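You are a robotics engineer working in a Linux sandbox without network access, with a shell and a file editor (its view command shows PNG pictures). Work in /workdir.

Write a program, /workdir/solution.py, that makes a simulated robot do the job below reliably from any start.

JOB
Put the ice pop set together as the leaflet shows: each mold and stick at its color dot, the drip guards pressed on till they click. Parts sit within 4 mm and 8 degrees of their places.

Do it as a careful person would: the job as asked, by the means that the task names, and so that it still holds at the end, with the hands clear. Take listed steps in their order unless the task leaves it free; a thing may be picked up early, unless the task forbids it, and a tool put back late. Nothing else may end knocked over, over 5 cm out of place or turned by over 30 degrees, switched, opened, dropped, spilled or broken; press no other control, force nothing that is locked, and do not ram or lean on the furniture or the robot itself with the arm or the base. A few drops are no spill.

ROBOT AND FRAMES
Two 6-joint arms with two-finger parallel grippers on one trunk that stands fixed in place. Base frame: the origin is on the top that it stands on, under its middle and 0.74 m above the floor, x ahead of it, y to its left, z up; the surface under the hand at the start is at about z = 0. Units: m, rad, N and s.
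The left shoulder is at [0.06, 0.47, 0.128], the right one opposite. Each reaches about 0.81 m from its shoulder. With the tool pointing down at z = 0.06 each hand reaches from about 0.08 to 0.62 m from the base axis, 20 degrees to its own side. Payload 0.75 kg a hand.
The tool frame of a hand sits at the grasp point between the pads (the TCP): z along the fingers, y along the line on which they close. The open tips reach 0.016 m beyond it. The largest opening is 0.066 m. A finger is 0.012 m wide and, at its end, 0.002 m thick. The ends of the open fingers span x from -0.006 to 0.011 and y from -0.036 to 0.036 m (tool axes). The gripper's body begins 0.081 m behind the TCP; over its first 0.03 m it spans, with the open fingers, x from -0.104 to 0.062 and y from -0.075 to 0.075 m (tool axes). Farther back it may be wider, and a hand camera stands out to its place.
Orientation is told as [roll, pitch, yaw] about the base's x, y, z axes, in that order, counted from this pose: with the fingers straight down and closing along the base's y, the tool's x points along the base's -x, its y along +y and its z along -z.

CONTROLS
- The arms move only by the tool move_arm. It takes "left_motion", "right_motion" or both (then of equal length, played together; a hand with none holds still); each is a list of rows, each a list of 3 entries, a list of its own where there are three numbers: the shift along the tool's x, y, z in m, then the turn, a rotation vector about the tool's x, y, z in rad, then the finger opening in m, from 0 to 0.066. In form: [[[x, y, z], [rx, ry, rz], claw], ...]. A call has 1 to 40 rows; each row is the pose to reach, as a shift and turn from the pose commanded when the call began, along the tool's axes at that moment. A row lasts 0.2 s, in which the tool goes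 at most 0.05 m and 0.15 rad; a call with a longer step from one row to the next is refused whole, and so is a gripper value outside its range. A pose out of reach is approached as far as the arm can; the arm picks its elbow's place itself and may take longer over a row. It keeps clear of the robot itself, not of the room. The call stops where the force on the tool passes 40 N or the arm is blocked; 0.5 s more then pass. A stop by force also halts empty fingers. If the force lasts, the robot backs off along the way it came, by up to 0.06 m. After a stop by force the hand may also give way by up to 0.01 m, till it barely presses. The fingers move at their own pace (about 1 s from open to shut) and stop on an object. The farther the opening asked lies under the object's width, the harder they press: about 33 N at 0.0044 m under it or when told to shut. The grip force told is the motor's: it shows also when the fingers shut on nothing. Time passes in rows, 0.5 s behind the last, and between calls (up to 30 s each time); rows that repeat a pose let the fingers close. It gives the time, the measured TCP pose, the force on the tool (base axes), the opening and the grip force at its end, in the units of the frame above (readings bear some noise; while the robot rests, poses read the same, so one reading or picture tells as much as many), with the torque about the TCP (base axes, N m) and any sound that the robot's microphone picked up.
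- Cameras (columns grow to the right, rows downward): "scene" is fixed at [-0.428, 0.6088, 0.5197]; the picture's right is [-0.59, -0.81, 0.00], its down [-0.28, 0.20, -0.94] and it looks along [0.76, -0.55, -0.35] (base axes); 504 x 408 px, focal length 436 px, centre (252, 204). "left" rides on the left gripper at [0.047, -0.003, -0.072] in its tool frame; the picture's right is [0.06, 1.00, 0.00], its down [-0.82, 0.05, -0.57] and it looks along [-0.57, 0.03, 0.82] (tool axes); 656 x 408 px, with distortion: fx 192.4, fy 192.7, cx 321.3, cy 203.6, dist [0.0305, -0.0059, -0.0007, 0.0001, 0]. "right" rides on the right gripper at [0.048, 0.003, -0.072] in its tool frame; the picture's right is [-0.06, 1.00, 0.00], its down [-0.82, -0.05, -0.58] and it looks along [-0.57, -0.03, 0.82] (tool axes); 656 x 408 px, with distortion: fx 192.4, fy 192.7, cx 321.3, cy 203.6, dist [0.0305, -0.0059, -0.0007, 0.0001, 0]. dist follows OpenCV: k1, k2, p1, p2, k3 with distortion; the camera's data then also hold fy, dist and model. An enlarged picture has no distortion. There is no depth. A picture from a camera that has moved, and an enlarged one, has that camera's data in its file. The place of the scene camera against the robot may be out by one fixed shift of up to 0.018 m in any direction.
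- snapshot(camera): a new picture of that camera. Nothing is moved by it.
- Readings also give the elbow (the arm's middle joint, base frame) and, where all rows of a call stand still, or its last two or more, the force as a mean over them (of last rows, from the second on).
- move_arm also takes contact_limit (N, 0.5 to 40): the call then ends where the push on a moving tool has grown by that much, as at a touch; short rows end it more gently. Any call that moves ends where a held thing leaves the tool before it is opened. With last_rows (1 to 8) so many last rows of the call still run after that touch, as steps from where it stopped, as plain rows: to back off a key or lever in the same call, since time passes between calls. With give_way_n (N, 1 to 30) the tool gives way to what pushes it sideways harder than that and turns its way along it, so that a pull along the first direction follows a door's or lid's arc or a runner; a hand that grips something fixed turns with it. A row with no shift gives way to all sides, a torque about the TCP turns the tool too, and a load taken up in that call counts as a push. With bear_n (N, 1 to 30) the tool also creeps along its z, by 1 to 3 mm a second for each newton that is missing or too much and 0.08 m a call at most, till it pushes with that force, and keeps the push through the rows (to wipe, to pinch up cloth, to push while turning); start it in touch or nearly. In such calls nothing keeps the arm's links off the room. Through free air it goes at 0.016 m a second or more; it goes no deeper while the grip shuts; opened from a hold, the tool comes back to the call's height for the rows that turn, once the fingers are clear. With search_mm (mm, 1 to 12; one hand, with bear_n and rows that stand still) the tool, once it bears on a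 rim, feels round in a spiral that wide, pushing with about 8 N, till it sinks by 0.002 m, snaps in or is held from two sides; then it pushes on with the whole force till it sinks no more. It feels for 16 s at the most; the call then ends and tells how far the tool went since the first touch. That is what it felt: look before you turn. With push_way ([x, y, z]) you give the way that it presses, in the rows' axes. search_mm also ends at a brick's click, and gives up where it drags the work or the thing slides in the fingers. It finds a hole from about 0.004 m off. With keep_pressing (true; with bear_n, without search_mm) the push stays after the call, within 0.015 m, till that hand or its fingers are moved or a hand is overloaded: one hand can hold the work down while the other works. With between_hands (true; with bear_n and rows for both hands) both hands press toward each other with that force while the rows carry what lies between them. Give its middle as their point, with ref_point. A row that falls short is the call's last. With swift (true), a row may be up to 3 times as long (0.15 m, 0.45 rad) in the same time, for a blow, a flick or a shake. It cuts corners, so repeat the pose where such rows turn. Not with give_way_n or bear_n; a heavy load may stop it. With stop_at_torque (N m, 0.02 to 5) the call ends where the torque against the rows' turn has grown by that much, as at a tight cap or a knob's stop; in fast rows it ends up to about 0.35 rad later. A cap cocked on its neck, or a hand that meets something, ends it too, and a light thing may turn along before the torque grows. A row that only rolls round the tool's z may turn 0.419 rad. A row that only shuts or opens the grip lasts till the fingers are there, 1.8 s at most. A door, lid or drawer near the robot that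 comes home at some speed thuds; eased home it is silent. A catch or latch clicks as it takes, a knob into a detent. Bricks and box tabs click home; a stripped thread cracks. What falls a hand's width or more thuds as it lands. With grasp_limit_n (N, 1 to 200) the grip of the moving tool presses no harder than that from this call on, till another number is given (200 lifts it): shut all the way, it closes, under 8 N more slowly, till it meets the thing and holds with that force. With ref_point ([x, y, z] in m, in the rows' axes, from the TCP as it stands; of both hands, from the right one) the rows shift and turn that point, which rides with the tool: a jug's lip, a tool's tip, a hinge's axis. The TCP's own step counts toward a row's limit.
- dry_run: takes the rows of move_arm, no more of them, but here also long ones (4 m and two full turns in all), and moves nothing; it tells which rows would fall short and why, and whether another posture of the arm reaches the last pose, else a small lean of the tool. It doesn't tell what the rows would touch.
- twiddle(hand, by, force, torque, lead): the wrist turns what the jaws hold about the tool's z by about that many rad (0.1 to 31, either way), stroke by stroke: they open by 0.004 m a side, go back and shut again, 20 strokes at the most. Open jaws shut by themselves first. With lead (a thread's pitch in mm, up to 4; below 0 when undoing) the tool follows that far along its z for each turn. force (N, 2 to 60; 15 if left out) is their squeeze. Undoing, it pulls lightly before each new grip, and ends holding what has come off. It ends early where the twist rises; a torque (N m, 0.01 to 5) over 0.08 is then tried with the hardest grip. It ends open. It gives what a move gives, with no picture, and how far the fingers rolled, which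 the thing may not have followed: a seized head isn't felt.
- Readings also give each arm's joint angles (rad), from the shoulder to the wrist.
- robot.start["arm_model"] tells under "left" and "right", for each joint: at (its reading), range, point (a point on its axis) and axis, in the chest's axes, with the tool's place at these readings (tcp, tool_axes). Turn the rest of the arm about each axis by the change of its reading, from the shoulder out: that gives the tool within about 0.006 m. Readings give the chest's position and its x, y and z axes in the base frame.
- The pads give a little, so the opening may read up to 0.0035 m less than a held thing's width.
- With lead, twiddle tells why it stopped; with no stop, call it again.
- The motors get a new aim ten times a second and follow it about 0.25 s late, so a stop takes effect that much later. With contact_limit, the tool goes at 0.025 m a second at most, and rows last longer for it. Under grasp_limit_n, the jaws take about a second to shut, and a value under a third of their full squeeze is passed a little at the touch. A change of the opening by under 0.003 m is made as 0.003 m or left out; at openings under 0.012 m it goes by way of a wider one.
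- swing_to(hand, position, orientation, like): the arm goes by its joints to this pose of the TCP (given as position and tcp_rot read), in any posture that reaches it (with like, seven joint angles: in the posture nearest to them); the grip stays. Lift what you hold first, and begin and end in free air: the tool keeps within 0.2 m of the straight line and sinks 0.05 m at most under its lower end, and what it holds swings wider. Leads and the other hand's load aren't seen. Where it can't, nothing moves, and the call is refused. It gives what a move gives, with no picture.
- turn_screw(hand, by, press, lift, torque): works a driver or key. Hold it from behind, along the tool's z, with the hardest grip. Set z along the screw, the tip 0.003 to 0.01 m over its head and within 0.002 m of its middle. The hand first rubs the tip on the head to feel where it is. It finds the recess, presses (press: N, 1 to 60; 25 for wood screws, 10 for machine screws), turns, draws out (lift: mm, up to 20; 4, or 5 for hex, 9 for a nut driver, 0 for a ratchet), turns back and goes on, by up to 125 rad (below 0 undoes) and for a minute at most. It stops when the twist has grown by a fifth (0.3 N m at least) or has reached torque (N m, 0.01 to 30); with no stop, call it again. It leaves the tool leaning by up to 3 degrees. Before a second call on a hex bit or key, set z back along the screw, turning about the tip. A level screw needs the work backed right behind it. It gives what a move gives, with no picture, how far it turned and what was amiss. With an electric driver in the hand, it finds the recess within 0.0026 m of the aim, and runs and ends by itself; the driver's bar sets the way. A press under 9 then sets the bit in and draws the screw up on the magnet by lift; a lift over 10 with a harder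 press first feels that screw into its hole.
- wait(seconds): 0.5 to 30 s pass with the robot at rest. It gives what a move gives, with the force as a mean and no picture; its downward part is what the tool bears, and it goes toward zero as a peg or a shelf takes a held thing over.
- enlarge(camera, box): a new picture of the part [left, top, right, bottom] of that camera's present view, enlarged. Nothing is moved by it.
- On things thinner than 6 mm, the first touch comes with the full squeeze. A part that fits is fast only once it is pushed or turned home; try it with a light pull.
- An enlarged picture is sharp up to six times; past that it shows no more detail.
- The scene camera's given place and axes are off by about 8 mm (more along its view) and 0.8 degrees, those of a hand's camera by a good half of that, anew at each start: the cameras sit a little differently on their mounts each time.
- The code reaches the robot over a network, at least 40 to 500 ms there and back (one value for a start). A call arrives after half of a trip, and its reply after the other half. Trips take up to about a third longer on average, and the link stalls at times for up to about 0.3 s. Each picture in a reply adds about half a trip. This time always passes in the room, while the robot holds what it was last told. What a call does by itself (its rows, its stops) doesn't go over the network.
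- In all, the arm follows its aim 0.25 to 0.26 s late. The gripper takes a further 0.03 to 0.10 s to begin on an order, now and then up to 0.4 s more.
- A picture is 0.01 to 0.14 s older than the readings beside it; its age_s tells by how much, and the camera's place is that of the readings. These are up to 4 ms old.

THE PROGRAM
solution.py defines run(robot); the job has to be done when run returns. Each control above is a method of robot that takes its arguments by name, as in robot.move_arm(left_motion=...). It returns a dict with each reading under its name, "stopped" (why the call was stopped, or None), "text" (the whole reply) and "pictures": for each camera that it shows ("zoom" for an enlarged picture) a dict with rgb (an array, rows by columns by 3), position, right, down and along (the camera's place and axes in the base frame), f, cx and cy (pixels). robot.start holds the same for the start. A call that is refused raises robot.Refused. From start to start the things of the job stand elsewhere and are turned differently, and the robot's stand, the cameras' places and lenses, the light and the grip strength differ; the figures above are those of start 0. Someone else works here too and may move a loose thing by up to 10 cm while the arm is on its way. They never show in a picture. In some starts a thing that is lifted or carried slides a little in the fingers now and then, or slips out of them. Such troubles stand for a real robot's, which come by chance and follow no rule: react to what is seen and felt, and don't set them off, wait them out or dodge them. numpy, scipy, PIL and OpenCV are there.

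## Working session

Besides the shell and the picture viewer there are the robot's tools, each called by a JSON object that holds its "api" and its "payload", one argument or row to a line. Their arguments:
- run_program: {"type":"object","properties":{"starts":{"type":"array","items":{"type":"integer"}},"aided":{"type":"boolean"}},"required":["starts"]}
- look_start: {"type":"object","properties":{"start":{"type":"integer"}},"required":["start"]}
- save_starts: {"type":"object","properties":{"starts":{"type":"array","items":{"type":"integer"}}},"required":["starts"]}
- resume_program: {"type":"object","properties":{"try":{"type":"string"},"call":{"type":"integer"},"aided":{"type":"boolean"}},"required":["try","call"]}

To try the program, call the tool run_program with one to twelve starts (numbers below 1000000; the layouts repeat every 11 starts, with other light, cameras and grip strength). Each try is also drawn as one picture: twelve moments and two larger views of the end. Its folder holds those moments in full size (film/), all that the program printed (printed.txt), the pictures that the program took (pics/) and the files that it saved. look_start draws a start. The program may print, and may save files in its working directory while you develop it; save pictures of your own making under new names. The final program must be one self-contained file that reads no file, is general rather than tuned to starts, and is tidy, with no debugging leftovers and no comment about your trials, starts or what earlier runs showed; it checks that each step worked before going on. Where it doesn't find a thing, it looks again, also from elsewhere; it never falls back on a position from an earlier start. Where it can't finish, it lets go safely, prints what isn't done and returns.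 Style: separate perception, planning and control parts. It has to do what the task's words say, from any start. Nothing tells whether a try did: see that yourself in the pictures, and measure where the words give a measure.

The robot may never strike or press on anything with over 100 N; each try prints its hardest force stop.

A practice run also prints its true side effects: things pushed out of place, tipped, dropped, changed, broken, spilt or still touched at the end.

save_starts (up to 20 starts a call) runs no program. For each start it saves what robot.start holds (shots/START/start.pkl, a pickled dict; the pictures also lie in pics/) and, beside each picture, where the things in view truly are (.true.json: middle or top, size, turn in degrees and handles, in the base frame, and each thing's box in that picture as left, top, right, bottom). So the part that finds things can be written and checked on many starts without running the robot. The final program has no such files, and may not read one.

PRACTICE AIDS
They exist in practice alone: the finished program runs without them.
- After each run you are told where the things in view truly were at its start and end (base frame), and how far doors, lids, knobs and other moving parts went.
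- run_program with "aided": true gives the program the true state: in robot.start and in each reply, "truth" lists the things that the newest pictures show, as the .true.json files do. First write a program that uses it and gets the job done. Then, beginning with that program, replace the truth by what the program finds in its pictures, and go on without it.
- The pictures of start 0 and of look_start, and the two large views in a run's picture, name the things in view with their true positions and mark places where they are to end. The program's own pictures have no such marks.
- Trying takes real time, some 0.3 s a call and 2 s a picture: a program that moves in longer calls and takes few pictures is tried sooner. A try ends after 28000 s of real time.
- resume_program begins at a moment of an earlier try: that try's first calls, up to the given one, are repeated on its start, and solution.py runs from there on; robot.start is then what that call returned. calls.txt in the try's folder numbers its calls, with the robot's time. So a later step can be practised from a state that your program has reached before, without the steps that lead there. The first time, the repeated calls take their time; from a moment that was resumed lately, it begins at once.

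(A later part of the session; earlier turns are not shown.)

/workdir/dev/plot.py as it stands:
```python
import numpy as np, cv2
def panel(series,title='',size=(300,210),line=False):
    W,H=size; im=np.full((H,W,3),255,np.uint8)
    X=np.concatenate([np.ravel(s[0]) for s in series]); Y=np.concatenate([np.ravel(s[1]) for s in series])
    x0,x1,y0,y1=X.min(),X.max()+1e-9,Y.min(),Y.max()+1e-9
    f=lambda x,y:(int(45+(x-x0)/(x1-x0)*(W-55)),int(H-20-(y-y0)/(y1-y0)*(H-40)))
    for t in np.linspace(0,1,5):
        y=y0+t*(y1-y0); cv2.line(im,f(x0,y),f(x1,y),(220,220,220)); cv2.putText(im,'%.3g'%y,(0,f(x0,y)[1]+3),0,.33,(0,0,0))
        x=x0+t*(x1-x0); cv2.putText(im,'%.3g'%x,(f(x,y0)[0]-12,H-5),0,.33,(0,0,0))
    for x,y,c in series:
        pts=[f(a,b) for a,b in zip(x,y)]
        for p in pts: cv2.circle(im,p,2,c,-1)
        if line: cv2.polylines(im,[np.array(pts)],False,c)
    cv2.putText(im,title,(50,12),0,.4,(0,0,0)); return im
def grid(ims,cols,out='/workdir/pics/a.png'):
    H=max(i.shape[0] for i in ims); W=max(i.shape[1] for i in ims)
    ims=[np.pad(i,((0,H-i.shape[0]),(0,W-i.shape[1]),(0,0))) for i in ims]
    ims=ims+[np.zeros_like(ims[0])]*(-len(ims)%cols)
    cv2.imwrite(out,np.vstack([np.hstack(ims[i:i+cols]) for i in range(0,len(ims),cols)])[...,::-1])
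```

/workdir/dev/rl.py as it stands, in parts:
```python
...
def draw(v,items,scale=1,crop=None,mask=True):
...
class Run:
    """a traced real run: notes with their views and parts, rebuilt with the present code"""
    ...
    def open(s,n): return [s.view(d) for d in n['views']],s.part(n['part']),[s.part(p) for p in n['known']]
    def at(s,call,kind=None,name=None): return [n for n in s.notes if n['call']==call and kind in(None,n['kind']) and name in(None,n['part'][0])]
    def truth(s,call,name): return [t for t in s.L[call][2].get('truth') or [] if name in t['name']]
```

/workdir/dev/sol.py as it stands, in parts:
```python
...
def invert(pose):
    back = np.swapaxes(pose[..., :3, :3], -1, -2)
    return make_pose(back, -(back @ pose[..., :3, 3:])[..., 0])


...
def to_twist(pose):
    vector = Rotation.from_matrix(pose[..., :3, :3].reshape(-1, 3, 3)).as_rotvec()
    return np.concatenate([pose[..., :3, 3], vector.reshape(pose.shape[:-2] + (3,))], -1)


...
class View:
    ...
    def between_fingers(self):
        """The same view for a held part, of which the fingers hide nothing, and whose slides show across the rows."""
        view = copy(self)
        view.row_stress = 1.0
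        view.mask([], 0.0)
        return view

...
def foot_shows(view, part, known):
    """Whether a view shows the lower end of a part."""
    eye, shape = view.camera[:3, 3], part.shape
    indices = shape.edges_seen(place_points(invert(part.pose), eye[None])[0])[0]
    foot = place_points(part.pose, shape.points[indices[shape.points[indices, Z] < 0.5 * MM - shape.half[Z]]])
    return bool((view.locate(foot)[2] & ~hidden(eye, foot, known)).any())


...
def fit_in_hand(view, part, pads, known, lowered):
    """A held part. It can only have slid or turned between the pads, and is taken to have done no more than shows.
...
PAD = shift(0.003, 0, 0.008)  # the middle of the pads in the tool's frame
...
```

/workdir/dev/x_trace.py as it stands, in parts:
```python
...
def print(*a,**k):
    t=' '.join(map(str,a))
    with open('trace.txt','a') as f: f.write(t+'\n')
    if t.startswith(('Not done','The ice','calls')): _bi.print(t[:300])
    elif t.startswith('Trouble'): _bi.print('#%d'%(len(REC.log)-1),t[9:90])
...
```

View /workdir/pics/a.png

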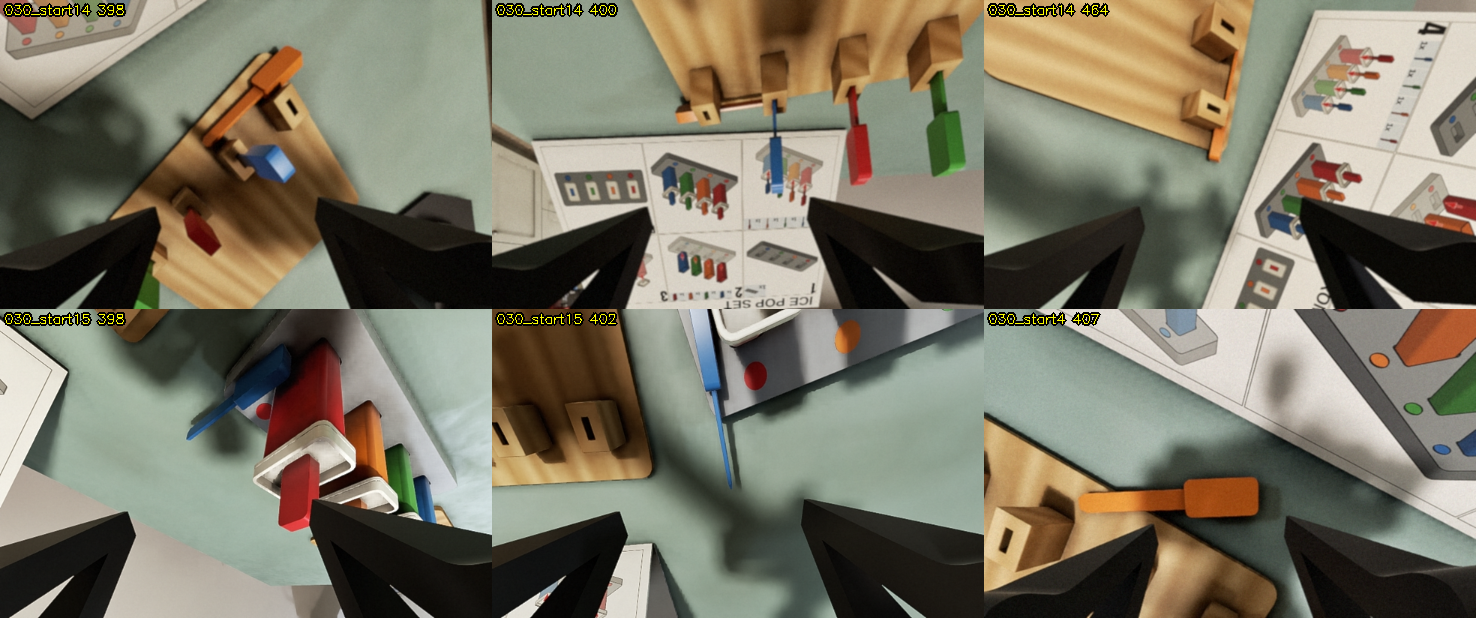

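```bash
cd /workdir; sed -n 150,476p src/d_perception.py
```

```text
def measure_edges(view, shape, colour, pose, frame, reach, hiders):
    to_camera = invert(view.camera) @ pose
    indices, outline = shape.edges_seen(invert(to_camera)[:3, 3])
    points = place_points(pose, shape.points[indices])
    shown = view.locate(points)[2] & ((points[:, Z] > 2 * STICK_HOLDER_HALF[Z] + 0.004) | (not in_holder(shape, pose)))
    shown[shown] = ~hidden(view.camera[:3, 3], points[shown], hiders)
    if shown.sum() < 4:
        return None
    indices, outline, points = indices[shown], outline[shown], points[shown]
    seen = place_points(to_camera, shape.points[indices])
    pixels, scale = view.pixels(seen), view.focal / seen[:, Z]
    along = (view.pixels(seen + 1e-4 * shape.directions[indices] @ to_camera[:3, :3].T) - pixels) / 1e-4
    normals = unit(along)[:, ::-1] * (1, -1)
    outward = view.pixels(seen + 1e-4 * (shape.first + shape.second)[indices] @ to_camera[:3, :3].T) - pixels
    normals[(normals * outward).sum(1) < 0] *= -1
    offsets = np.linspace(-1, 1, 41) * np.maximum(reach * scale, 4.0)[:, None]
    half_step = np.maximum(0.8, 0.5 * (offsets[:, 1:2] - offsets[:, :1]))
    outer, inner = view.profiles(pixels, normals, offsets + half_step), view.profiles(pixels, normals, offsets - half_step)
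    change, fitting = np.log((outer + 20) / (inner + 20)), np.ones_like(offsets)
    if colour in TINTS:
        inside, outside = [view.calibration.palette.purity(side[outline], colour) for side in (inner, outer)]
        fitting[outline] = np.clip(0.5 + 8 * (inside - outside), 0.15, 1)
    light = change.mean(-1)
    strength = np.hypot(light, 1.5 * length(change - light[..., None]))
    push = np.column_stack([normals, -(normals * seen[:, :2]).sum(1) / seen[:, Z]]) * scale[:, None]
    push = push @ (invert(view.camera) @ frame)[:3, :3]
    motion = np.hstack([push, np.cross(place_points(invert(frame), points), push), normals * scale[:, None]])
    weights = shape.lengths[indices] * length(along) / scale / (2.5 * MM)
    weights *= 1 + view.row_stress * normals[:, Y] ** 2
    return Edges(motion, offsets, strength, fitting, weights * np.where(outline | (shape.kinds[indices] == MARK), 1, 0.3), scale)


def edge_peaks(edges):
    """Places and merits (0 to 1) of the strength's peaks across each edge."""
    before, at, after = edges.strength[:, :-2], edges.strength[:, 1:-1], edges.strength[:, 2:]
    step = edges.offsets[:, 1:2] - edges.offsets[:, :1]
    places = edges.offsets[:, 1:-1] + step * np.clip(0.5 * (before - after) / np.minimum(before - 2 * at + after, -1e-6), -1, 1)
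    merits = np.clip((at - 0.025) / 0.1, 0, 1) * (at / (at.max(1, keepdims=True) + 1e-6)) ** 0.3
    return places, merits * edges.fitting[:, 1:-1] * ((at > before) & (at >= after))


def search_twist(edges, spread, random):
    """Samples its way to the twist that lays the most edges on peaks; for starts too rough to refine."""
    merits = np.pad(edge_peaks(edges)[1], ((0, 0), (1, 1)))
    motion = edges.motion[:, :6] / (edges.offsets[:, 1:2] - edges.offsets[:, :1])
    mean, covariance, rows = np.zeros(6), np.diag(np.square(spread)), np.arange(len(motion))
    for width in (5, 3.5, 2.5, 1.8, 1.3, 1):
        nearness = np.exp(-0.5 * ((np.arange(41)[:, None] - np.arange(41)) / width) ** 2)
        reward = np.pad((merits[:, :, None] * nearness).max(1), ((0, 0), (1, 1)), constant_values=0.1)
        samples = random.multivariate_normal(mean, covariance, 400, method="eigh")
        columns = np.clip(samples @ motion.T + 21.5, 0, 42).astype(int)
        scores = reward[rows, columns] @ edges.weights / edges.weights.sum() - 0.004 * np.square(samples / spread).sum(1)
        best = samples[np.argsort(-scores)[:30]]
        mean, covariance = best.mean(0), 1.3 * np.cov(best.T) + 0.1 * covariance
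    return mean


def fit_edges(shape, colour, pose, views, spread, frame, reach, hiders):
    """Lays a shape on the edges in the views. It may shift and turn by about `spread` along the axes of `frame`.

    Several views need not agree exactly: each may also shift a little in its own plane.
    """
    frame = shift(*pose[:3, 3]) if frame is None else frame
    spread = np.r_[spread, np.full(2 * len(views), VIEW_PLAY if len(views) > 1 else 1e-6)]
    start, state, random = invert(frame) @ pose, np.zeros(len(spread)), np.random.default_rng(0)
    reaches = [reach * 0.5 ** step for step in range(6) if reach * 0.5 ** step > 2 * MM] + [2 * MM, 1 * MM]
    for stage, reach in enumerate(reaches):
        moved, found = frame @ from_twist(state[:6]), []
        for index, (view, play) in enumerate(zip(views, state[6:].reshape(-1, 2))):
            edges = measure_edges(view, shape, colour, shift(*view.camera[:3, :2] @ play) @ moved @ start,
                                  make_pose(frame[:3, :3], moved[:3, 3]), reach, hiders)
            if edges is not None:
                edges.motion = np.hstack([edges.motion[:, :6], np.kron(np.eye(len(views))[index], edges.motion[:, 6:])])
                found.append(vars(edges).values())
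        if not found:
            return Fit(pose, UNDECIDED)
        edges, before = Edges(*map(np.concatenate, zip(*found))), state
        if stage == 0 and reach > 3 * MM:
            state = np.r_[search_twist(edges, spread[:6], random), state[6:]]
        places, merits = edge_peaks(edges)
        finest = np.hypot(0.45, 0.15 * MM * edges.scale)
        for share in (0.2, 0.14, 0.1, 0.1, 0, 0, 0) if stage == len(reaches) - 1 else (0.2, 0.15, 0.1, 0.1):
            width = np.maximum(share * reach * edges.scale, finest)
            misses = places - (edges.motion @ (state - before))[:, None]
            likely = merits * np.exp(-0.5 * (misses / width[:, None]) ** 2)
            trust = edges.weights / (likely.sum(1) + 0.1) / width ** 2
            information = 0.25 * (edges.motion.T * trust * likely.sum(1)) @ edges.motion
            pull = 0.25 * edges.motion.T @ (trust * (likely * misses).sum(1)) - state / spread ** 2
            state = state + np.linalg.solve(information + np.diag(spread ** -2.0), pull)
    hits = np.minimum(3 * merits, 1) * np.exp(-0.5 * (misses / (1.5 * finest[:, None])) ** 4)
    support = hits.max(1) @ edges.weights
    return Fit(frame @ from_twist(state[:6]) @ start, (support + 6 * UNDECIDED) / (edges.weights.sum() + 6), support,
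               information[:6, :6])


def labels_at(view, labels, points):
    row, column, shown = view.locate(points)
    return labels[row, column] * shown


def covered_by(view, pose, pieces):
    """The pixels that convex pieces in this pose cover."""
    covered = np.zeros_like(view.labels)
    for corners in pieces:
        seen = place_points(invert(view.camera) @ pose, corners)
        if seen[:, Z].min() > 0.01:
            outline = cv2.convexHull(view.pixels(seen).round().astype(np.int32))
            cv2.fillConvexPoly(covered, outline, 1)
            cv2.polylines(covered, [outline], True, 1, 3)
    return covered > 0


def unexplained(view, known, colour=None):
    """The view's labels without what the known parts cover; the given colour stays where they have another."""
    labels = view.labels.copy()
    for part in known:
        labels[covered_by(view, part.pose, part.shape.pieces) & ((labels != colour) | (part.colour == colour))] = UNSEEN
        if part.shape is STAND:
            labels[covered_by(view, part.pose, DOTS)] = UNSEEN
    return labels


class Finder:
    """Looks for a part of one shape and colour: first where the colour agrees in all views, then by its edges."""

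    def __init__(self, shape, colour, views, known=()):
        self.shape, self.colour, self.views, self.known = shape, colour, views, known
        self.labels = [unexplained(view, known, colour) for view in views]
        self.around = rounded_outline(shape.half[X] + 0.012, shape.half[Y] + 0.012, 0.012, 0, 2)
        self.weights = np.array([0, 0.1, 0.7, 1, 1, 1] + [0.5] * 4, np.float32)
        self.weights[colour] = 1
        self.patches = []

    def share(self, points, doubt=0.3, hope=0.0):
        """The share of each row of points that has the colour, over all views and a fraction of one that is assumed."""
        count = np.full(points.shape[:-2], points.shape[-2])
        hits, total = hope * count, (hope + doubt) * count
        for view, labels in zip(self.views, self.labels):
            found = labels_at(view, labels, points)
            hits, total = hits + (found == self.colour).sum(-1), total + self.weights[found].sum(-1)
        return hits / total

    def agreement(self, poses, count=None):
        """How well the colour fills the part in these poses and ends round it."""
        halo = 0.7 if self.colour == WHITE else 0.2
        return self.share(place_points(poses, self.shape.filling[:count])) - halo * self.share(place_points(poses, self.around))

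    def sample_patches(self, spot):
        """Samples, in each view, the rays of the patch of the colour that lies most nearly on a spot."""
        steps = np.linspace(-1, 1, 81) * (length(self.shape.half) + 0.012)
        plane = np.stack(np.meshgrid(steps, steps, [0.0]), -1)[:, :, 0]
        off_centre, random, self.patches = length(plane) / steps[-1], np.random.default_rng(0), []
        for view, labels in zip(self.views, self.labels):
            eye = view.camera[:3, 3]
            points = spot + plane @ Rotation.align_vectors([spot - eye], [[0, 0, 1]])[0].as_matrix().T
            coloured = (labels_at(view, labels, points) == self.colour) & (off_centre < 1)
            patches, count = ndimage.label(coloured)
            if count:
                sizes = np.bincount(patches.ravel(), np.exp(-4 * off_centre.ravel() ** 2))[1:]
                chosen = points[np.isin(patches, 1 + np.flatnonzero(sizes > 0.3 * sizes.max()))]
                self.patches.append((eye, random.permutation(chosen)[:300] - eye))

    def coverage(self, poses, count=None):
        """The share of the patches that the part covers in these poses."""
        back = invert(poses.reshape(-1, 4, 4))
        met = [self.shape.met_by(place_points(back, eye[None])[:, 0], rays[:count] @ np.swapaxes(back[:, :3, :3], 1, 2))
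               for eye, rays in self.patches]
        return (np.hstack(met).mean(1) if met else np.ones(len(back))).reshape(poses.shape[:-2])

    def clashes(self, poses):
        """Whether the part, in these poses, takes up room that a known part has."""
        points = place_points(poses, self.shape.filling[:16])
        inside = np.zeros(points.shape[:-1], bool)
        for part in self.known:
            near = length(poses[..., :3, 3] - part.pose[:3, 3]) < length(part.shape.half)
            if self.shape is not STICK or part.shape is STICK or not part.fixed:
                for block in part.blocks():
                    inside[near] |= block.distance(points[near].reshape(-1, 3)).reshape(-1, 16) < 0
        return inside.mean(-1) > 0.55

    def guesses(self, supports, count, yaw_step):
        """Poses at rest on these points that agree with the colour, the best first."""
        random, poses = np.random.default_rng(0), []
        for axis, angle in RESTS[self.shape]:
            rest = self.shape.resting(turn(axis, angle * DEG))
            middle = place_points(rest, self.shape.filling).mean(0)
            centres = supports + (0, 0, middle[Z])
            centres = random.permutation(centres[self.share(centres[:, None]) > 0.4])[:count * 8 // len(RESTS[self.shape])]
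            yaws = np.arange(0, 360 if angle % 180 or self.shape is STAND else 180, yaw_step) * DEG
            poses.append((shift(*centres.T)[:, None] @ turn(Z, yaws) @ shift(*-middle) @ rest).reshape(-1, 4, 4))
        poses = np.concatenate(poses)
        scores = self.agreement(poses, 16)
        scores[scores > 0.35] *= ~self.clashes(poses[scores > 0.35])
        order = np.argsort(-scores)
        return poses[order[scores[order] > 0.35]]

    def spots(self, supports):
        """The places where such a part may lie, the likeliest first."""
        centres, spots = self.guesses(supports, 200, 30)[:, :3, 3], []
        while len(centres):
            spots.append(centres[0])
            centres = centres[length(centres[:, :2] - centres[0, :2]) > 0.7 * length(self.shape.half[:2]) + 0.015]
        return spots

    def polish(self, pose):
        """Samples its way to the nearby pose that agrees best with the colour."""
        spread = np.array([0.005, 0.005, 0.003, 0.1, 0.1, 0.15]) * (1, 1, *[self.shape is not STAND] * 3, 1) + 1e-6
        random, mean, width, frame = np.random.default_rng(0), np.zeros(6), spread, shift(*pose[:3, 3])
        for _ in range(5):
            twists = random.normal(mean, width, (120, 6))
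            poses = frame @ from_twist(twists) @ invert(frame) @ pose
            sunk = np.maximum(-place_points(poses, self.shape.filling)[..., Z].min(1), 0)
            scores = self.agreement(poses) + self.coverage(poses) - 0.003 * np.square(twists / spread).sum(1) - 10 * sunk
            best = twists[np.argsort(-scores)[:15]]
            mean, width = best.mean(0), 0.8 * best.std(0) + 0.3 * width
        return frame @ from_twist(mean) @ invert(frame) @ pose

    def fit(self, pose, spread=(0.004, 0.004, 0.004, 0.1, 0.1, 0.1), frame=None, reach=5 * MM):
        """Lays the part on its edges near a pose."""
        fit = fit_edges(self.shape, self.colour, pose, self.views, spread, frame, reach, self.known)
        fit.filled, fit.agreement = self.share(place_points(fit.pose, self.shape.filling), 0.01, 0.03), self.agreement(fit.pose)
        fit.covered = float(self.coverage(fit.pose))
        return fit

    def best_fit(self, pose, spread, frame=None):
        """The better of a fit that stays near a pose and one that looks farther."""
        return max((self.fit(pose, spread, frame, reach) for reach in (2 * MM, 5 * MM)), key=lambda fit: fit.quality)

    def identify(self, supports, spot, hints=()):
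        """The best fit, in whatever way of lying, near a spot; the hints are poses worth trying."""
        self.sample_patches(spot)
        near = length(supports[:, :2] - spot[:2]) < 0.02 + 0.2 * length(self.shape.half)
        poses, fits = self.guesses(supports[near], 150, 15)[:6000], [Fit(shift(*spot)), *map(self.fit, hints)]
        poses = poses[np.argsort(-self.agreement(poses, 16) - self.coverage(poses, 30))]
        while len(poses) and len(fits) < (5 if self.shape is STAND else 20):
            fits.append(self.fit(self.polish(poses[0])))
            alike = np.einsum("ji,nji->ni", poses[0, :3, :3], poses[:, :3, :3])
            poses = poses[(alike[:, Z] < 0.93) | ((alike[:, X] if self.shape is STAND else np.abs(alike[:, X])) < 0.9)]
        random = np.random.default_rng(0)
        middle, heights = shift(*self.shape.pieces[0].mean(0)), np.unique(supports[near, Z].round(3))

        def merit(fit):
            afloat = np.abs(place_points(fit.pose, self.shape.corners)[:, Z].min() - heights).min(initial=1)
            flat = self.shape.settled(fit.pose) is not None
            return fit.score + 0.1 * np.log(fit.support + 1) + 0.06 * flat - np.clip(30 * afloat - 0.08, 0, 0.2)

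        for attempt in range(24 if len(fits) > 1 and self.shape is not STAND else 0):
            fits.sort(key=merit, reverse=True)
            over = middle @ turn(Y, np.pi * (attempt % 4 == 0)) @ invert(middle)
            fits.append(self.fit(fits[attempt % 3].pose @ over @ from_twist(random.normal(0, [0.002] * 3 + [0.12] * 3))))
        return max(fits, key=merit)


def sight_stand(view, guess):
    """The stand in a view whose camera may be some centimetres and degrees from where it is thought to be."""
    finder = Finder(STAND, WHITE, [view])
    fits = [finder.fit(guess @ turn(Z, flip), [0.008] * 3 + [0.04] * 3, view.camera, reach)
            for flip in (0, np.pi) for reach in (0.03, 0.015, 0.006)]
    best = max(fits, key=lambda fit: fit.quality).pose
    # The slots repeat, so that fit may be off by one or two of them.
    fits = [finder.fit(best @ shift(slots * SLOT_PITCH), [0.01] * 3 + [0.1] * 3, reach=(2 + abs(slots)) * MM) for slots in range(-2, 3)]
    return max(fits, key=lambda fit: fit.quality * fit.support)


def seek_stand(view, supports):
    """The stand anywhere on these points, in one view."""
    finder = Finder(STAND, WHITE, [view])
    fits = [sight_stand(view, finder.identify(supports, spot).pose) for spot in finder.spots(supports)[:2]]
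    return max(fits, key=lambda fit: fit.quality, default=Fit(None))


def refit(part, view, known):
    """A part that should be within some millimetres of its pose."""
    finder, flat = Finder(part.shape, part.colour, [view], known), part.shape.settled(part.pose)
    if part.fixed:
        return finder.best_fit(part.pose, (0.003, 0.003, 0.0005, 0.004, 0.004, 0.03))
    if flat is None or part.shape is STICK:
        return finder.best_fit(part.pose, (0.003, 0.003, 0.002, 0.04, 0.04, 0.05))
    return finder.best_fit(flat, (0.003, 0.003, 0.002, 1e-4, 1e-4, 0.05))


def follow_blade(view, stick, pads):
    """A held stick's pose, turned about its handle till it ends where its colour is seen to end; else None."""
    to_camera, flat = invert(view.camera), np.abs(pads[:3, Y] @ stick.pose[:3, :3]) < 0.7
    handle, blade = place_points(stick.pose, STICK.pieces[0] * flat), STICK.pieces[1] * flat
    rows = view.pixels(place_points(to_camera, handle))[:, Y]
    way = np.sign(view.pixels((to_camera @ stick.pose @ shift(z=-STICK.half[Z]))[:3, 3])[Y] - rows.mean())
    pivot = make_pose(pads[:3, :3], handle[np.argmax(way * rows)])
    poses = pivot @ turn(Y, np.arange(-45, 45, 0.15) * DEG) @ invert(pivot) @ stick.pose
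    tips = blade[np.argmax(way * view.pixels(place_points(to_camera @ poses, blade))[..., Y] - 1e4 * (blade[:, Z] > 0), 1)]
    line = view.pixels(place_points(to_camera @ poses, np.linspace(tips * (1, 1, 0) + (0, 0, 0.013), tips, 80, axis=1)))
    clear = (way * line[..., Y] > max(way * rows) + 3) & ((line > 0) & (line < np.array(view.free.shape[::-1]) - 1)).all(-1)
    column, row = np.moveaxis(np.where(clear[..., None], line.round(), 0).astype(int), -1, 0)
    coloured = view.calibration.palette.purity(cv2.GaussianBlur(view.rgb, (0, 0), 0.5)[row, column], stick.colour) > 0.25
    reaches = (np.where(coloured, 1, -2) * clear * length(np.gradient(line, axis=1))).sum(1)
    return poses[np.argmax(reaches)] if reaches.max() > 5 else None


def foot_shows(view, part, known):
    """Whether a view shows the lower end of a part."""
    eye, shape = view.camera[:3, 3], part.shape
    indices = shape.edges_seen(place_points(invert(part.pose), eye[None])[0])[0]
    foot = place_points(part.pose, shape.points[indices[shape.points[indices, Z] < 0.5 * MM - shape.half[Z]]])
    return bool((view.locate(foot)[2] & ~hidden(eye, foot, known)).any())


def lay_in_hand(finder, pose, pads, turned):
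    """Lays a held part on its edges. Unless it has turned, its lean between the pads changes only if its foot shows."""
    view, part = finder.views[0], Part(finder.shape, finder.colour, pose)
    foot = foot_shows(view, part, finder.known)
    lean = 0.08 if turned or part.shape is GUARD else 0.01 if foot and part.shape is MOLD else 1e-4
    fit = finder.best_fit(pose, (0.0015, 0.001, 0.0015, 0.015, lean, 0.015), pads)
    if part.shape is not STICK or not foot:
        return fit
    for _ in range(2):
        pose = follow_blade(view, replace(part, pose=fit.pose), pads)
        if pose is None:
            return Fit(fit.pose)
        tip = (pose @ shift(z=-STICK.half[Z]))[:3, 3]
        x, _, z = (tip - view.camera[:3, 3]) @ pads[:3, :3]
        along_ray = make_pose(pads[:3, :3], tip) @ turn(Y, np.arctan2(x, z))
        fit = finder.best_fit(pose, (0.0003, 0.0007, 0.001, 0.015, 0.02, 0.015), along_ray)
    return fit
```

```bash
cd /workdir/dev; export OMP_NUM_THREADS=1; cat rl.py | sed -n 1,200p | grep -n "def \|class " ; sed -n '/^class Run/,$p' rl.py; cat t100.py
```

```text
3:def load(run):
10:def picture(run,L,i,cam=None):
13:def pinhole(p):
20:def readpose(r,h): return S.make_pose(Rotation.from_euler('xyz',r[h+'_tcp_rot']).as_matrix(),r[h+'_position'])@S.POINTING_DOWN
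21:def joints_of(r,h):
23:def dataset(run,byread=True):
32:def draw(v,items,scale=1,crop=None,mask=True):
44:def text(im,t): cv2.putText(im,t,(4,14),0,.45,(0,0,0),3); cv2.putText(im,t,(4,14),0,.45,(255,255,0),1); return im
45:def calibrated_dataset(run):
51:def survey_dataset(run):
57:def mapimage(scene,scale=3):
62:def both(v,*a):
65:class Run:
67:    def __init__(s,run):
70:    def view(s,d):
73:    def part(s,p): return S.Part({x.name:x for x in (S.STAND,S.MOLD,S.GUARD,S.STICK)}[p[0]],*p[1:])
74:    def open(s,n): return [s.view(d) for d in n['views']],s.part(n['part']),[s.part(p) for p in n['known']]
75:    def at(s,call,kind=None,name=None): return [n for n in s.notes if n['call']==call and kind in(None,n['kind']) and name in(None,n['part'][0])]
76:    def truth(s,call,name): return [t for t in s.L[call][2].get('truth') or [] if name in t['name']]
class Run:
    """a traced real run: notes with their views and parts, rebuilt with the present code"""
    def __init__(s,run):
        s.run=run=os.path.basename(sorted(glob.glob(f'/workdir/runs/{run}*'))[0]); s.L=load(run); s.notes=pickle.load(open(f'/workdir/runs/{run}/notes.pkl','rb')); st=s.L[0][2]
        s.mount={h:S.invert(readpose(st,h))@S.camera_pose(st['pictures'][h]) for h in S.SIDES}
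    def view(s,d):
        pal=S.Palette(); pal.table,pal.white=d['table'],d['white']
        v=S.View(picture(s.run,s.L,d['call']),S.Calibration(d['side'],s.mount[d['side']],pal,d['errors']),d['joints'],d['opening']); v.call=d['call']; return v
    def part(s,p): return S.Part({x.name:x for x in (S.STAND,S.MOLD,S.GUARD,S.STICK)}[p[0]],*p[1:])
    def open(s,n): return [s.view(d) for d in n['views']],s.part(n['part']),[s.part(p) for p in n['known']]
    def at(s,call,kind=None,name=None): return [n for n in s.notes if n['call']==call and kind in(None,n['kind']) and name in(None,n['part'][0])]
    def truth(s,call,name): return [t for t in s.L[call][2].get('truth') or [] if name in t['name']]
import rl,sys,sol as S,numpy as np,cv2
from sol import *
from plot import grid
R=rl.Run(sys.argv[1]); n=R.at(int(sys.argv[2]),'identify')[-1]; V,part,known=R.open(n)
F=Finder(part.shape,part.colour,V,known); fits=[]; old=F.fit
def fit(*a,**k): f=old(*a,**k); fits.append(f); return f
F.fit=fit; spot=part.pose[:3,3]; best=F.identify(n['sup'],spot)
near=length(n['sup'][:,:2]-spot[:2])<0.02+0.2*length(part.shape.half); print('heights',np.unique(n['sup'][near,2].round(3)))
for f in sorted(fits,key=lambda f:-f.score-.1*np.log(f.support+1))[:12]: print(np.round(f.pose[:3,3]*1e3),'tilt %.0f'%np.degrees(np.arccos(f.pose[2,2])),'score %.2f q %.2f fill %.2f agr %.2f cov %.2f n %.0f low %.1f'%(f.score,f.quality,f.filled,f.agreement,f.covered,f.support,1e3*place_points(f.pose,part.shape.corners)[:,2].min()),f is best)
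print(R.truth(int(sys.argv[2]),part.shape.name))
up=max((f for f in fits if f.pose[2,2]*best.pose[2,2]<0),key=lambda f:f.score)
grid([rl.draw(v,[(part.shape,f.pose)],3,(400,400),False) for f in (best,up) for v in V],len(V)*2,'/workdir/pics/a.png')
f=up; print('other',np.round(f.pose[:3,3]*1e3),'tilt %.0f'%np.degrees(np.arccos(f.pose[2,2])),'score %.2f q %.2f fill %.2f agr %.2f cov %.2f n %.0f low %.1f'%(f.score,f.quality,f.filled,f.agreement,f.covered,f.support,1e3*place_points(f.pose,part.shape.corners)[:,2].min()))
```

```bash
cd /workdir/dev; export OMP_NUM_THREADS=1; sed -n 32,43p rl.py; cat > t110.py <<'E'
import rl,sys,sol as S,numpy as np,cv2
from sol import *
from plot import grid
R=rl.Run(sys.argv[1]); ims=[]
for c in map(int,sys.argv[2:]):
    n=[n for n in R.at(c) if n['kind'] not in('refit','identify')][0]; print(n['kind'],list(n))
    V,part,known=R.open(n); v=V[0]
    tool=v.calibration.tool(v.joints)
    fit=fit_in_hand(v,part,tool@PAD,known,False)
    print(c,'foot',foot_shows(v.between_fingers(),part,known),fit.quality,fit.filled,np.round(to_twist(invert(part.pose)@fit.pose)*[1e3,1e3,1e3,57,57,57],1))
    raw=cv2.resize(v.rgb,None,fx=3,fy=3,interpolation=cv2.INTER_CUBIC)
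    h,w=raw.shape[:2]
    a=rl.draw(v,[(part.shape,part.pose)],3,None,False); b=rl.draw(v,[(part.shape,fit.pose)],3,None,False)
    for im in (raw,a,b): ims.append(np.ascontiguousarray(im[h//2:,w//2-130:w//2+130]).astype(np.uint8))
grid(ims,6,'/workdir/pics/a.png')
E
python t110.py 030_start12 576 583
```

```text
def draw(v,items,scale=1,crop=None,mask=True):
    im=v.rgb.copy()
    if mask:
        c,_=cv2.findContours(v.free,cv2.RETR_LIST,cv2.CHAIN_APPROX_NONE); cv2.drawContours(im,c,-1,(0,255,255),1)
    im=cv2.resize(im,None,fx=scale,fy=scale,interpolation=cv2.INTER_CUBIC); allu=[]
    for sh,T in items:
        tc=S.invert(v.camera)@T; i,o=sh.edges_seen(S.invert(tc)[:3,3]); u=(v.pixels(S.place_points(tc,sh.points[i]))+.5)*scale-.5; allu.append(u)
        for a in u:
            if np.abs(a).max()<1e4: cv2.circle(im,tuple(np.round(a*16).astype(int)),14,(255,0,255),-1,cv2.LINE_AA,4)
    if crop:
        u=np.vstack(allu); c=((u.min(0)+u.max(0))/2).astype(int); w,h=crop; x=int(np.clip(c[0]-w//2,0,max(0,im.shape[1]-w))); y=int(np.clip(c[1]-h//2,0,max(0,im.shape[0]-h))); im=im[y:y+h,x:x+w]
    return np.ascontiguousarray(im)
hand ['kind', 'pose', 'q', 'views', 'part', 'known', 'call', 'pads']
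576 foot True 0.8429741115721294 0.38328794663265175 [-0.3 -0.6  5.  -5.4  0.3 -0.4]
hand ['kind', 'pose', 'q', 'views', 'part', 'known', 'call', 'pads']
583 foot False 0.7560602253385518 0.5729967309089907 [ 0.   0.3  0.4  0.  -0.1 -0.3]
```

View /workdir/pics/a.png

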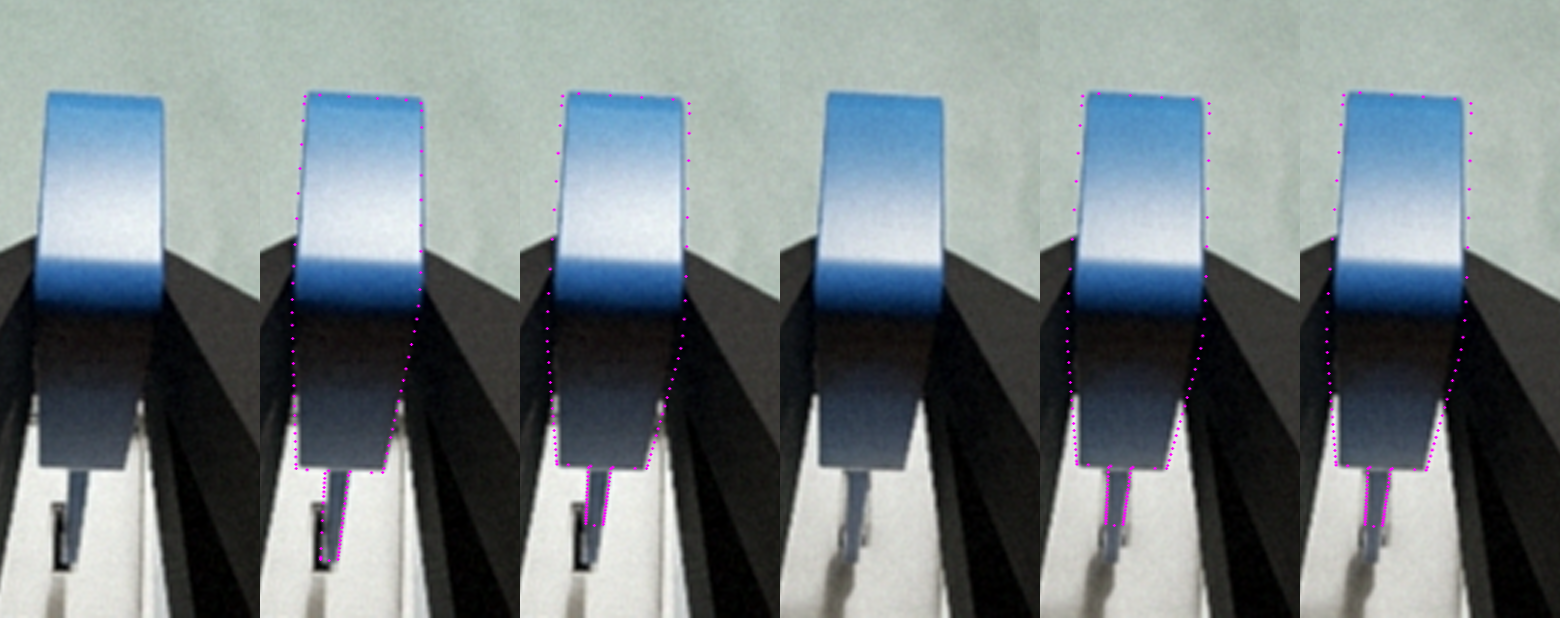

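```bash
cd /workdir/dev; export OMP_NUM_THREADS=1; cat t90.py; cat t92.py; python - <<'E'
import rl
R=rl.Run('030_start12'); print(R.truth(576,'stick'))
E
sed -n 60,130p ../src/d_perception.py; ls ../runs | cut -d_ -f1 | uniq -c | tail -12
```

```text
"""t90.py RUN from to : per call tool pose (calibrated), force, and the held part's foot relative to base"""
import sys,rl,sol as S,numpy as np
from sol import *
def tp(t):
    return t
def show(R,a,b):
    last=None; grasp=None; base=None
    for c in range(a,b+1):
        name,k,r=R.L[c]
        ns=R.at(c)
        hs=[n for n in ns if n['kind']=='hand']
        if hs:
            n=hs[-1]; v=n['views'][0]; cal=S.Calibration(v['side'],R.mount[v['side']],S.Palette(),v['errors']); side=v['side']
            grasp=invert(n['pose'])@cal.tool(v['joints']); shape=R.part(n['part']).shape
            rf=[x for x in ns if x['kind']=='refit']
            if rf: base=rf[-1]
            p=n['pose']
            tr=min([t for t in r['truth'] if n['part'][0] in t['name']],key=lambda t:length(np.array(t['centre'])-p[:3,3]))
            s='#%d LOOK q%.2f est c %s tilt %.1f | truth %s tilt %d yaw %d'%(c,n['q'],np.round(p[:3,3]*1e3,1),np.degrees(np.arccos(p[2,2])),np.round(np.array(tr['centre'])*1e3),tr['tilt'],tr['yaw'])
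            if rf:
                bp=base['pose']; tb=min([t for t in r['truth'] if base['part'][0] in t['name']],key=lambda t:length(np.array(t['centre'])-bp[:3,3]))
                s+=' | est-true part %s base %s'%(np.round((p[:3,3]-tr['centre'])*1e3,1),np.round((bp[:3,3]-tb['centre'])*1e3,1))
                s+=' grasp y.x %.2f lean %.0f'%(abs(grasp[0,1]),np.degrees(np.arccos(-grasp[2,2])))
            print(s)
        elif isinstance(r,dict) and 'left_position' in r and grasp is not None:
            j=rl.joints_of(r,side); T=cal.tool(j); P=T@invert(grasp)
            foot=P@shift(z=-shape.half[2])
            rel=foot[:3,3]
            if base is not None:
                L=invert(base['pose'])@foot; rel=L[:3,3].copy()
                if base['part'][0]=='stand': rel[:2]-=min([(x,SLOT_Y) for x in SLOT_X],key=lambda s:abs(s[0]-rel[0]))
                rel[2]-=R.part(base['part']).shape.half[2]
                rv=np.degrees(Rotation.from_matrix(L[:3,:3]).as_euler('xyz')); rv[2]=(rv[2]+90)%180-90
            else: rv=np.zeros(3)
            rows=len(k.get(side+'_motion',[]))
            print('#%d %s rows %d foot %s ang %s F %s open %.1f'%(c,name[:4],rows,np.round(rel*1e3,1),np.round(rv,1),np.round(r[side+'_wrist_force'],0),r[side+'_opening']*1e3))
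if __name__=='__main__':
    np.set_printoptions(suppress=True,linewidth=200)
    show(rl.Run(sys.argv[1]),int(sys.argv[2]),int(sys.argv[3]))
"""t92.py RUN a b : truth of things that change between calls"""
import sys,rl,numpy as np
R=rl.Run(sys.argv[1]); a,b=int(sys.argv[2]),int(sys.argv[3]); seen=[]
for c in range(0,b+1):
    r=R.L[c][2]
    if not isinstance(r,dict) or not r.get('truth'): continue
    for t in r['truth']:
        if 'leaflet' in t['name']: continue
        p=np.array(t['centre']); m=[s for s in seen if s['name']==t['name'] and np.abs(np.array(s['centre'])-p).max()<.0016 and abs(s['tilt']-t['tilt'])<2 and abs((s['yaw']-t['yaw']+180)%360-180)<2]
        if not m:
            seen.append(t)
            if c>=a and p[2]<float(sys.argv[4]) if len(sys.argv)>4 else c>=a: print('#%d %s %s yaw %d tilt %d'%(c,t['name'][-5:],np.round(p*1e3).astype(int),t['yaw'],t['tilt']))
[{'name': 'ice pop stick', 'centre': [0.302, -0.096, 0.085], 'size': [0.01, 0.022, 0.112], 'yaw': -26.0, 'tilt': 0, 'foot_top_z': [0.029, 0.141]}, {'name': 'ice pop stick', 'centre': [0.245, -0.07, 0.085], 'size': [0.01, 0.022, 0.112], 'yaw': -25.0, 'tilt': 0, 'foot_top_z': [0.029, 0.141]}, {'name': 'ice pop stick', 'centre': [0.19, -0.044, 0.085], 'size': [0.01, 0.022, 0.112], 'yaw': -25.0, 'tilt': 0, 'foot_top_z': [0.029, 0.141]}, {'name': 'ice pop stick', 'centre': [0.134, -0.012, 0.169], 'size': [0.01, 0.022, 0.112], 'yaw': 155.0, 'tilt': 0, 'foot_top_z': [0.113, 0.225]}, {'name': 'stick board', 'centre': [0.3, -0.347, 0.022], 'size': [0.24, 0.2, 0.043], 'yaw': -91.0, 'tilt': 0, 'foot_top_z': [0.0, 0.043]}]


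class View:
    """An enlarged, hence undistorted, picture of a hand's camera."""

    def __init__(self, picture, calibration, joints, opening):
        self.rgb, self.calibration, self.joints, self.opening = picture["rgb"], calibration, joints, opening
        self.focal, self.centre = picture["f"], np.array([picture["cx"], picture["cy"]]) - 0.5
        self.row_stress = 0.0  # how much more the edges along the picture's rows count
        self.update()

    def update(self, finger_margin=1.5 * MM):
        """Takes the camera's place, and where the fingers hide the scene, from the present calibration."""
        self.camera = self.calibration.camera(self.joints)
        self.labels = self.calibration.palette.labels(self.rgb)
        self.mask([finger_corners(self.opening, sign) for sign in (-1, 1)], finger_margin)

    def mask(self, fingers, margin):
        self.free = np.ones(self.rgb.shape[:2], np.uint8)
        for corners in [box_surface(HAND_BOXES[0], 1.0), *fingers]:
            seen = place_points(invert(self.calibration.eye), corners)
            seen = (seen[:, None] + margin * np.array([(1, 1, 0), (1, -1, 0), (-1, 1, 0), (-1, -1, 0)])).reshape(-1, 3)
            cv2.fillConvexPoly(self.free, cv2.convexHull(self.pixels(seen).round().astype(np.int32)), 0)
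        self.free[:3], self.free[-3:], self.free[:, :3], self.free[:, -3:] = 0, 0, 0, 0

    def between_fingers(self):
        """The same view for a held part, of which the fingers hide nothing, and whose slides show across the rows."""
        view = copy(self)
        view.row_stress = 1.0
        view.mask([], 0.0)
        return view

    def pixels(self, seen):
        """Where points in the camera's frame fall in the picture."""
        return self.focal * seen[..., :2] / np.maximum(seen[..., 2:], 0.004) + self.centre

    def locate(self, points):
        """Row and column of points of the base frame, and whether the picture shows that place."""
        back = invert(self.camera)
        x, y, z = (back[:3, :3] @ points.reshape(-1, 3).T + back[:3, 3:]).astype(np.float32).reshape(3, *points.shape[:-1])
        scale = np.float32(self.focal) / np.maximum(z, 0.004)
        row = np.clip(y * scale + np.float32(self.centre[Y] + 0.5), 0, self.free.shape[0] - 1).astype(np.int32)
        column = np.clip(x * scale + np.float32(self.centre[X] + 0.5), 0, self.free.shape[1] - 1).astype(np.int32)
        return row, column, (self.free[row, column] > 0) & (z > 0.02)

    def profiles(self, pixels, normals, offsets):
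        """The picture's colours across edges, smoothed along them."""
        along = normals[:, None, ::-1] * (1, -1)
        across = pixels[:, None] + offsets[..., None] * normals[:, None]
        return sum(cv2.remap(self.rgb, (across + step * along).astype(np.float32), None, cv2.INTER_LINEAR,
                             borderMode=cv2.BORDER_REPLICATE).astype(np.float32) for step in (-1.5, -0.5, 0.5, 1.5)) / 4


@dataclass
class Fit:
    pose: np.ndarray
    quality: float = 0.0  # the share of the expected edges that were found; middling where few are expected
    support: float = 0.0  # their number
    information: np.ndarray = None  # how firmly they fix the pose
    filled: float = 0.0  # how well the part's colour fills it
    agreement: float = 0.0  # that, less how far the colour runs on round it
    covered: float = 0.0  # how much of the patch of that colour it covers

    @property
    def score(self):
        return self.quality + 0.5 * (self.agreement + self.covered)


@dataclass
class Edges:
    """Expected edges: how they move (pixels) with the pose and with the view, and the strength at offsets across each."""
      1 019
      1 020
      1 021
      6 022
     12 023
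      3 024
     12 025
     12 026
     12 027
     12 028
     12 029
     12 030
```

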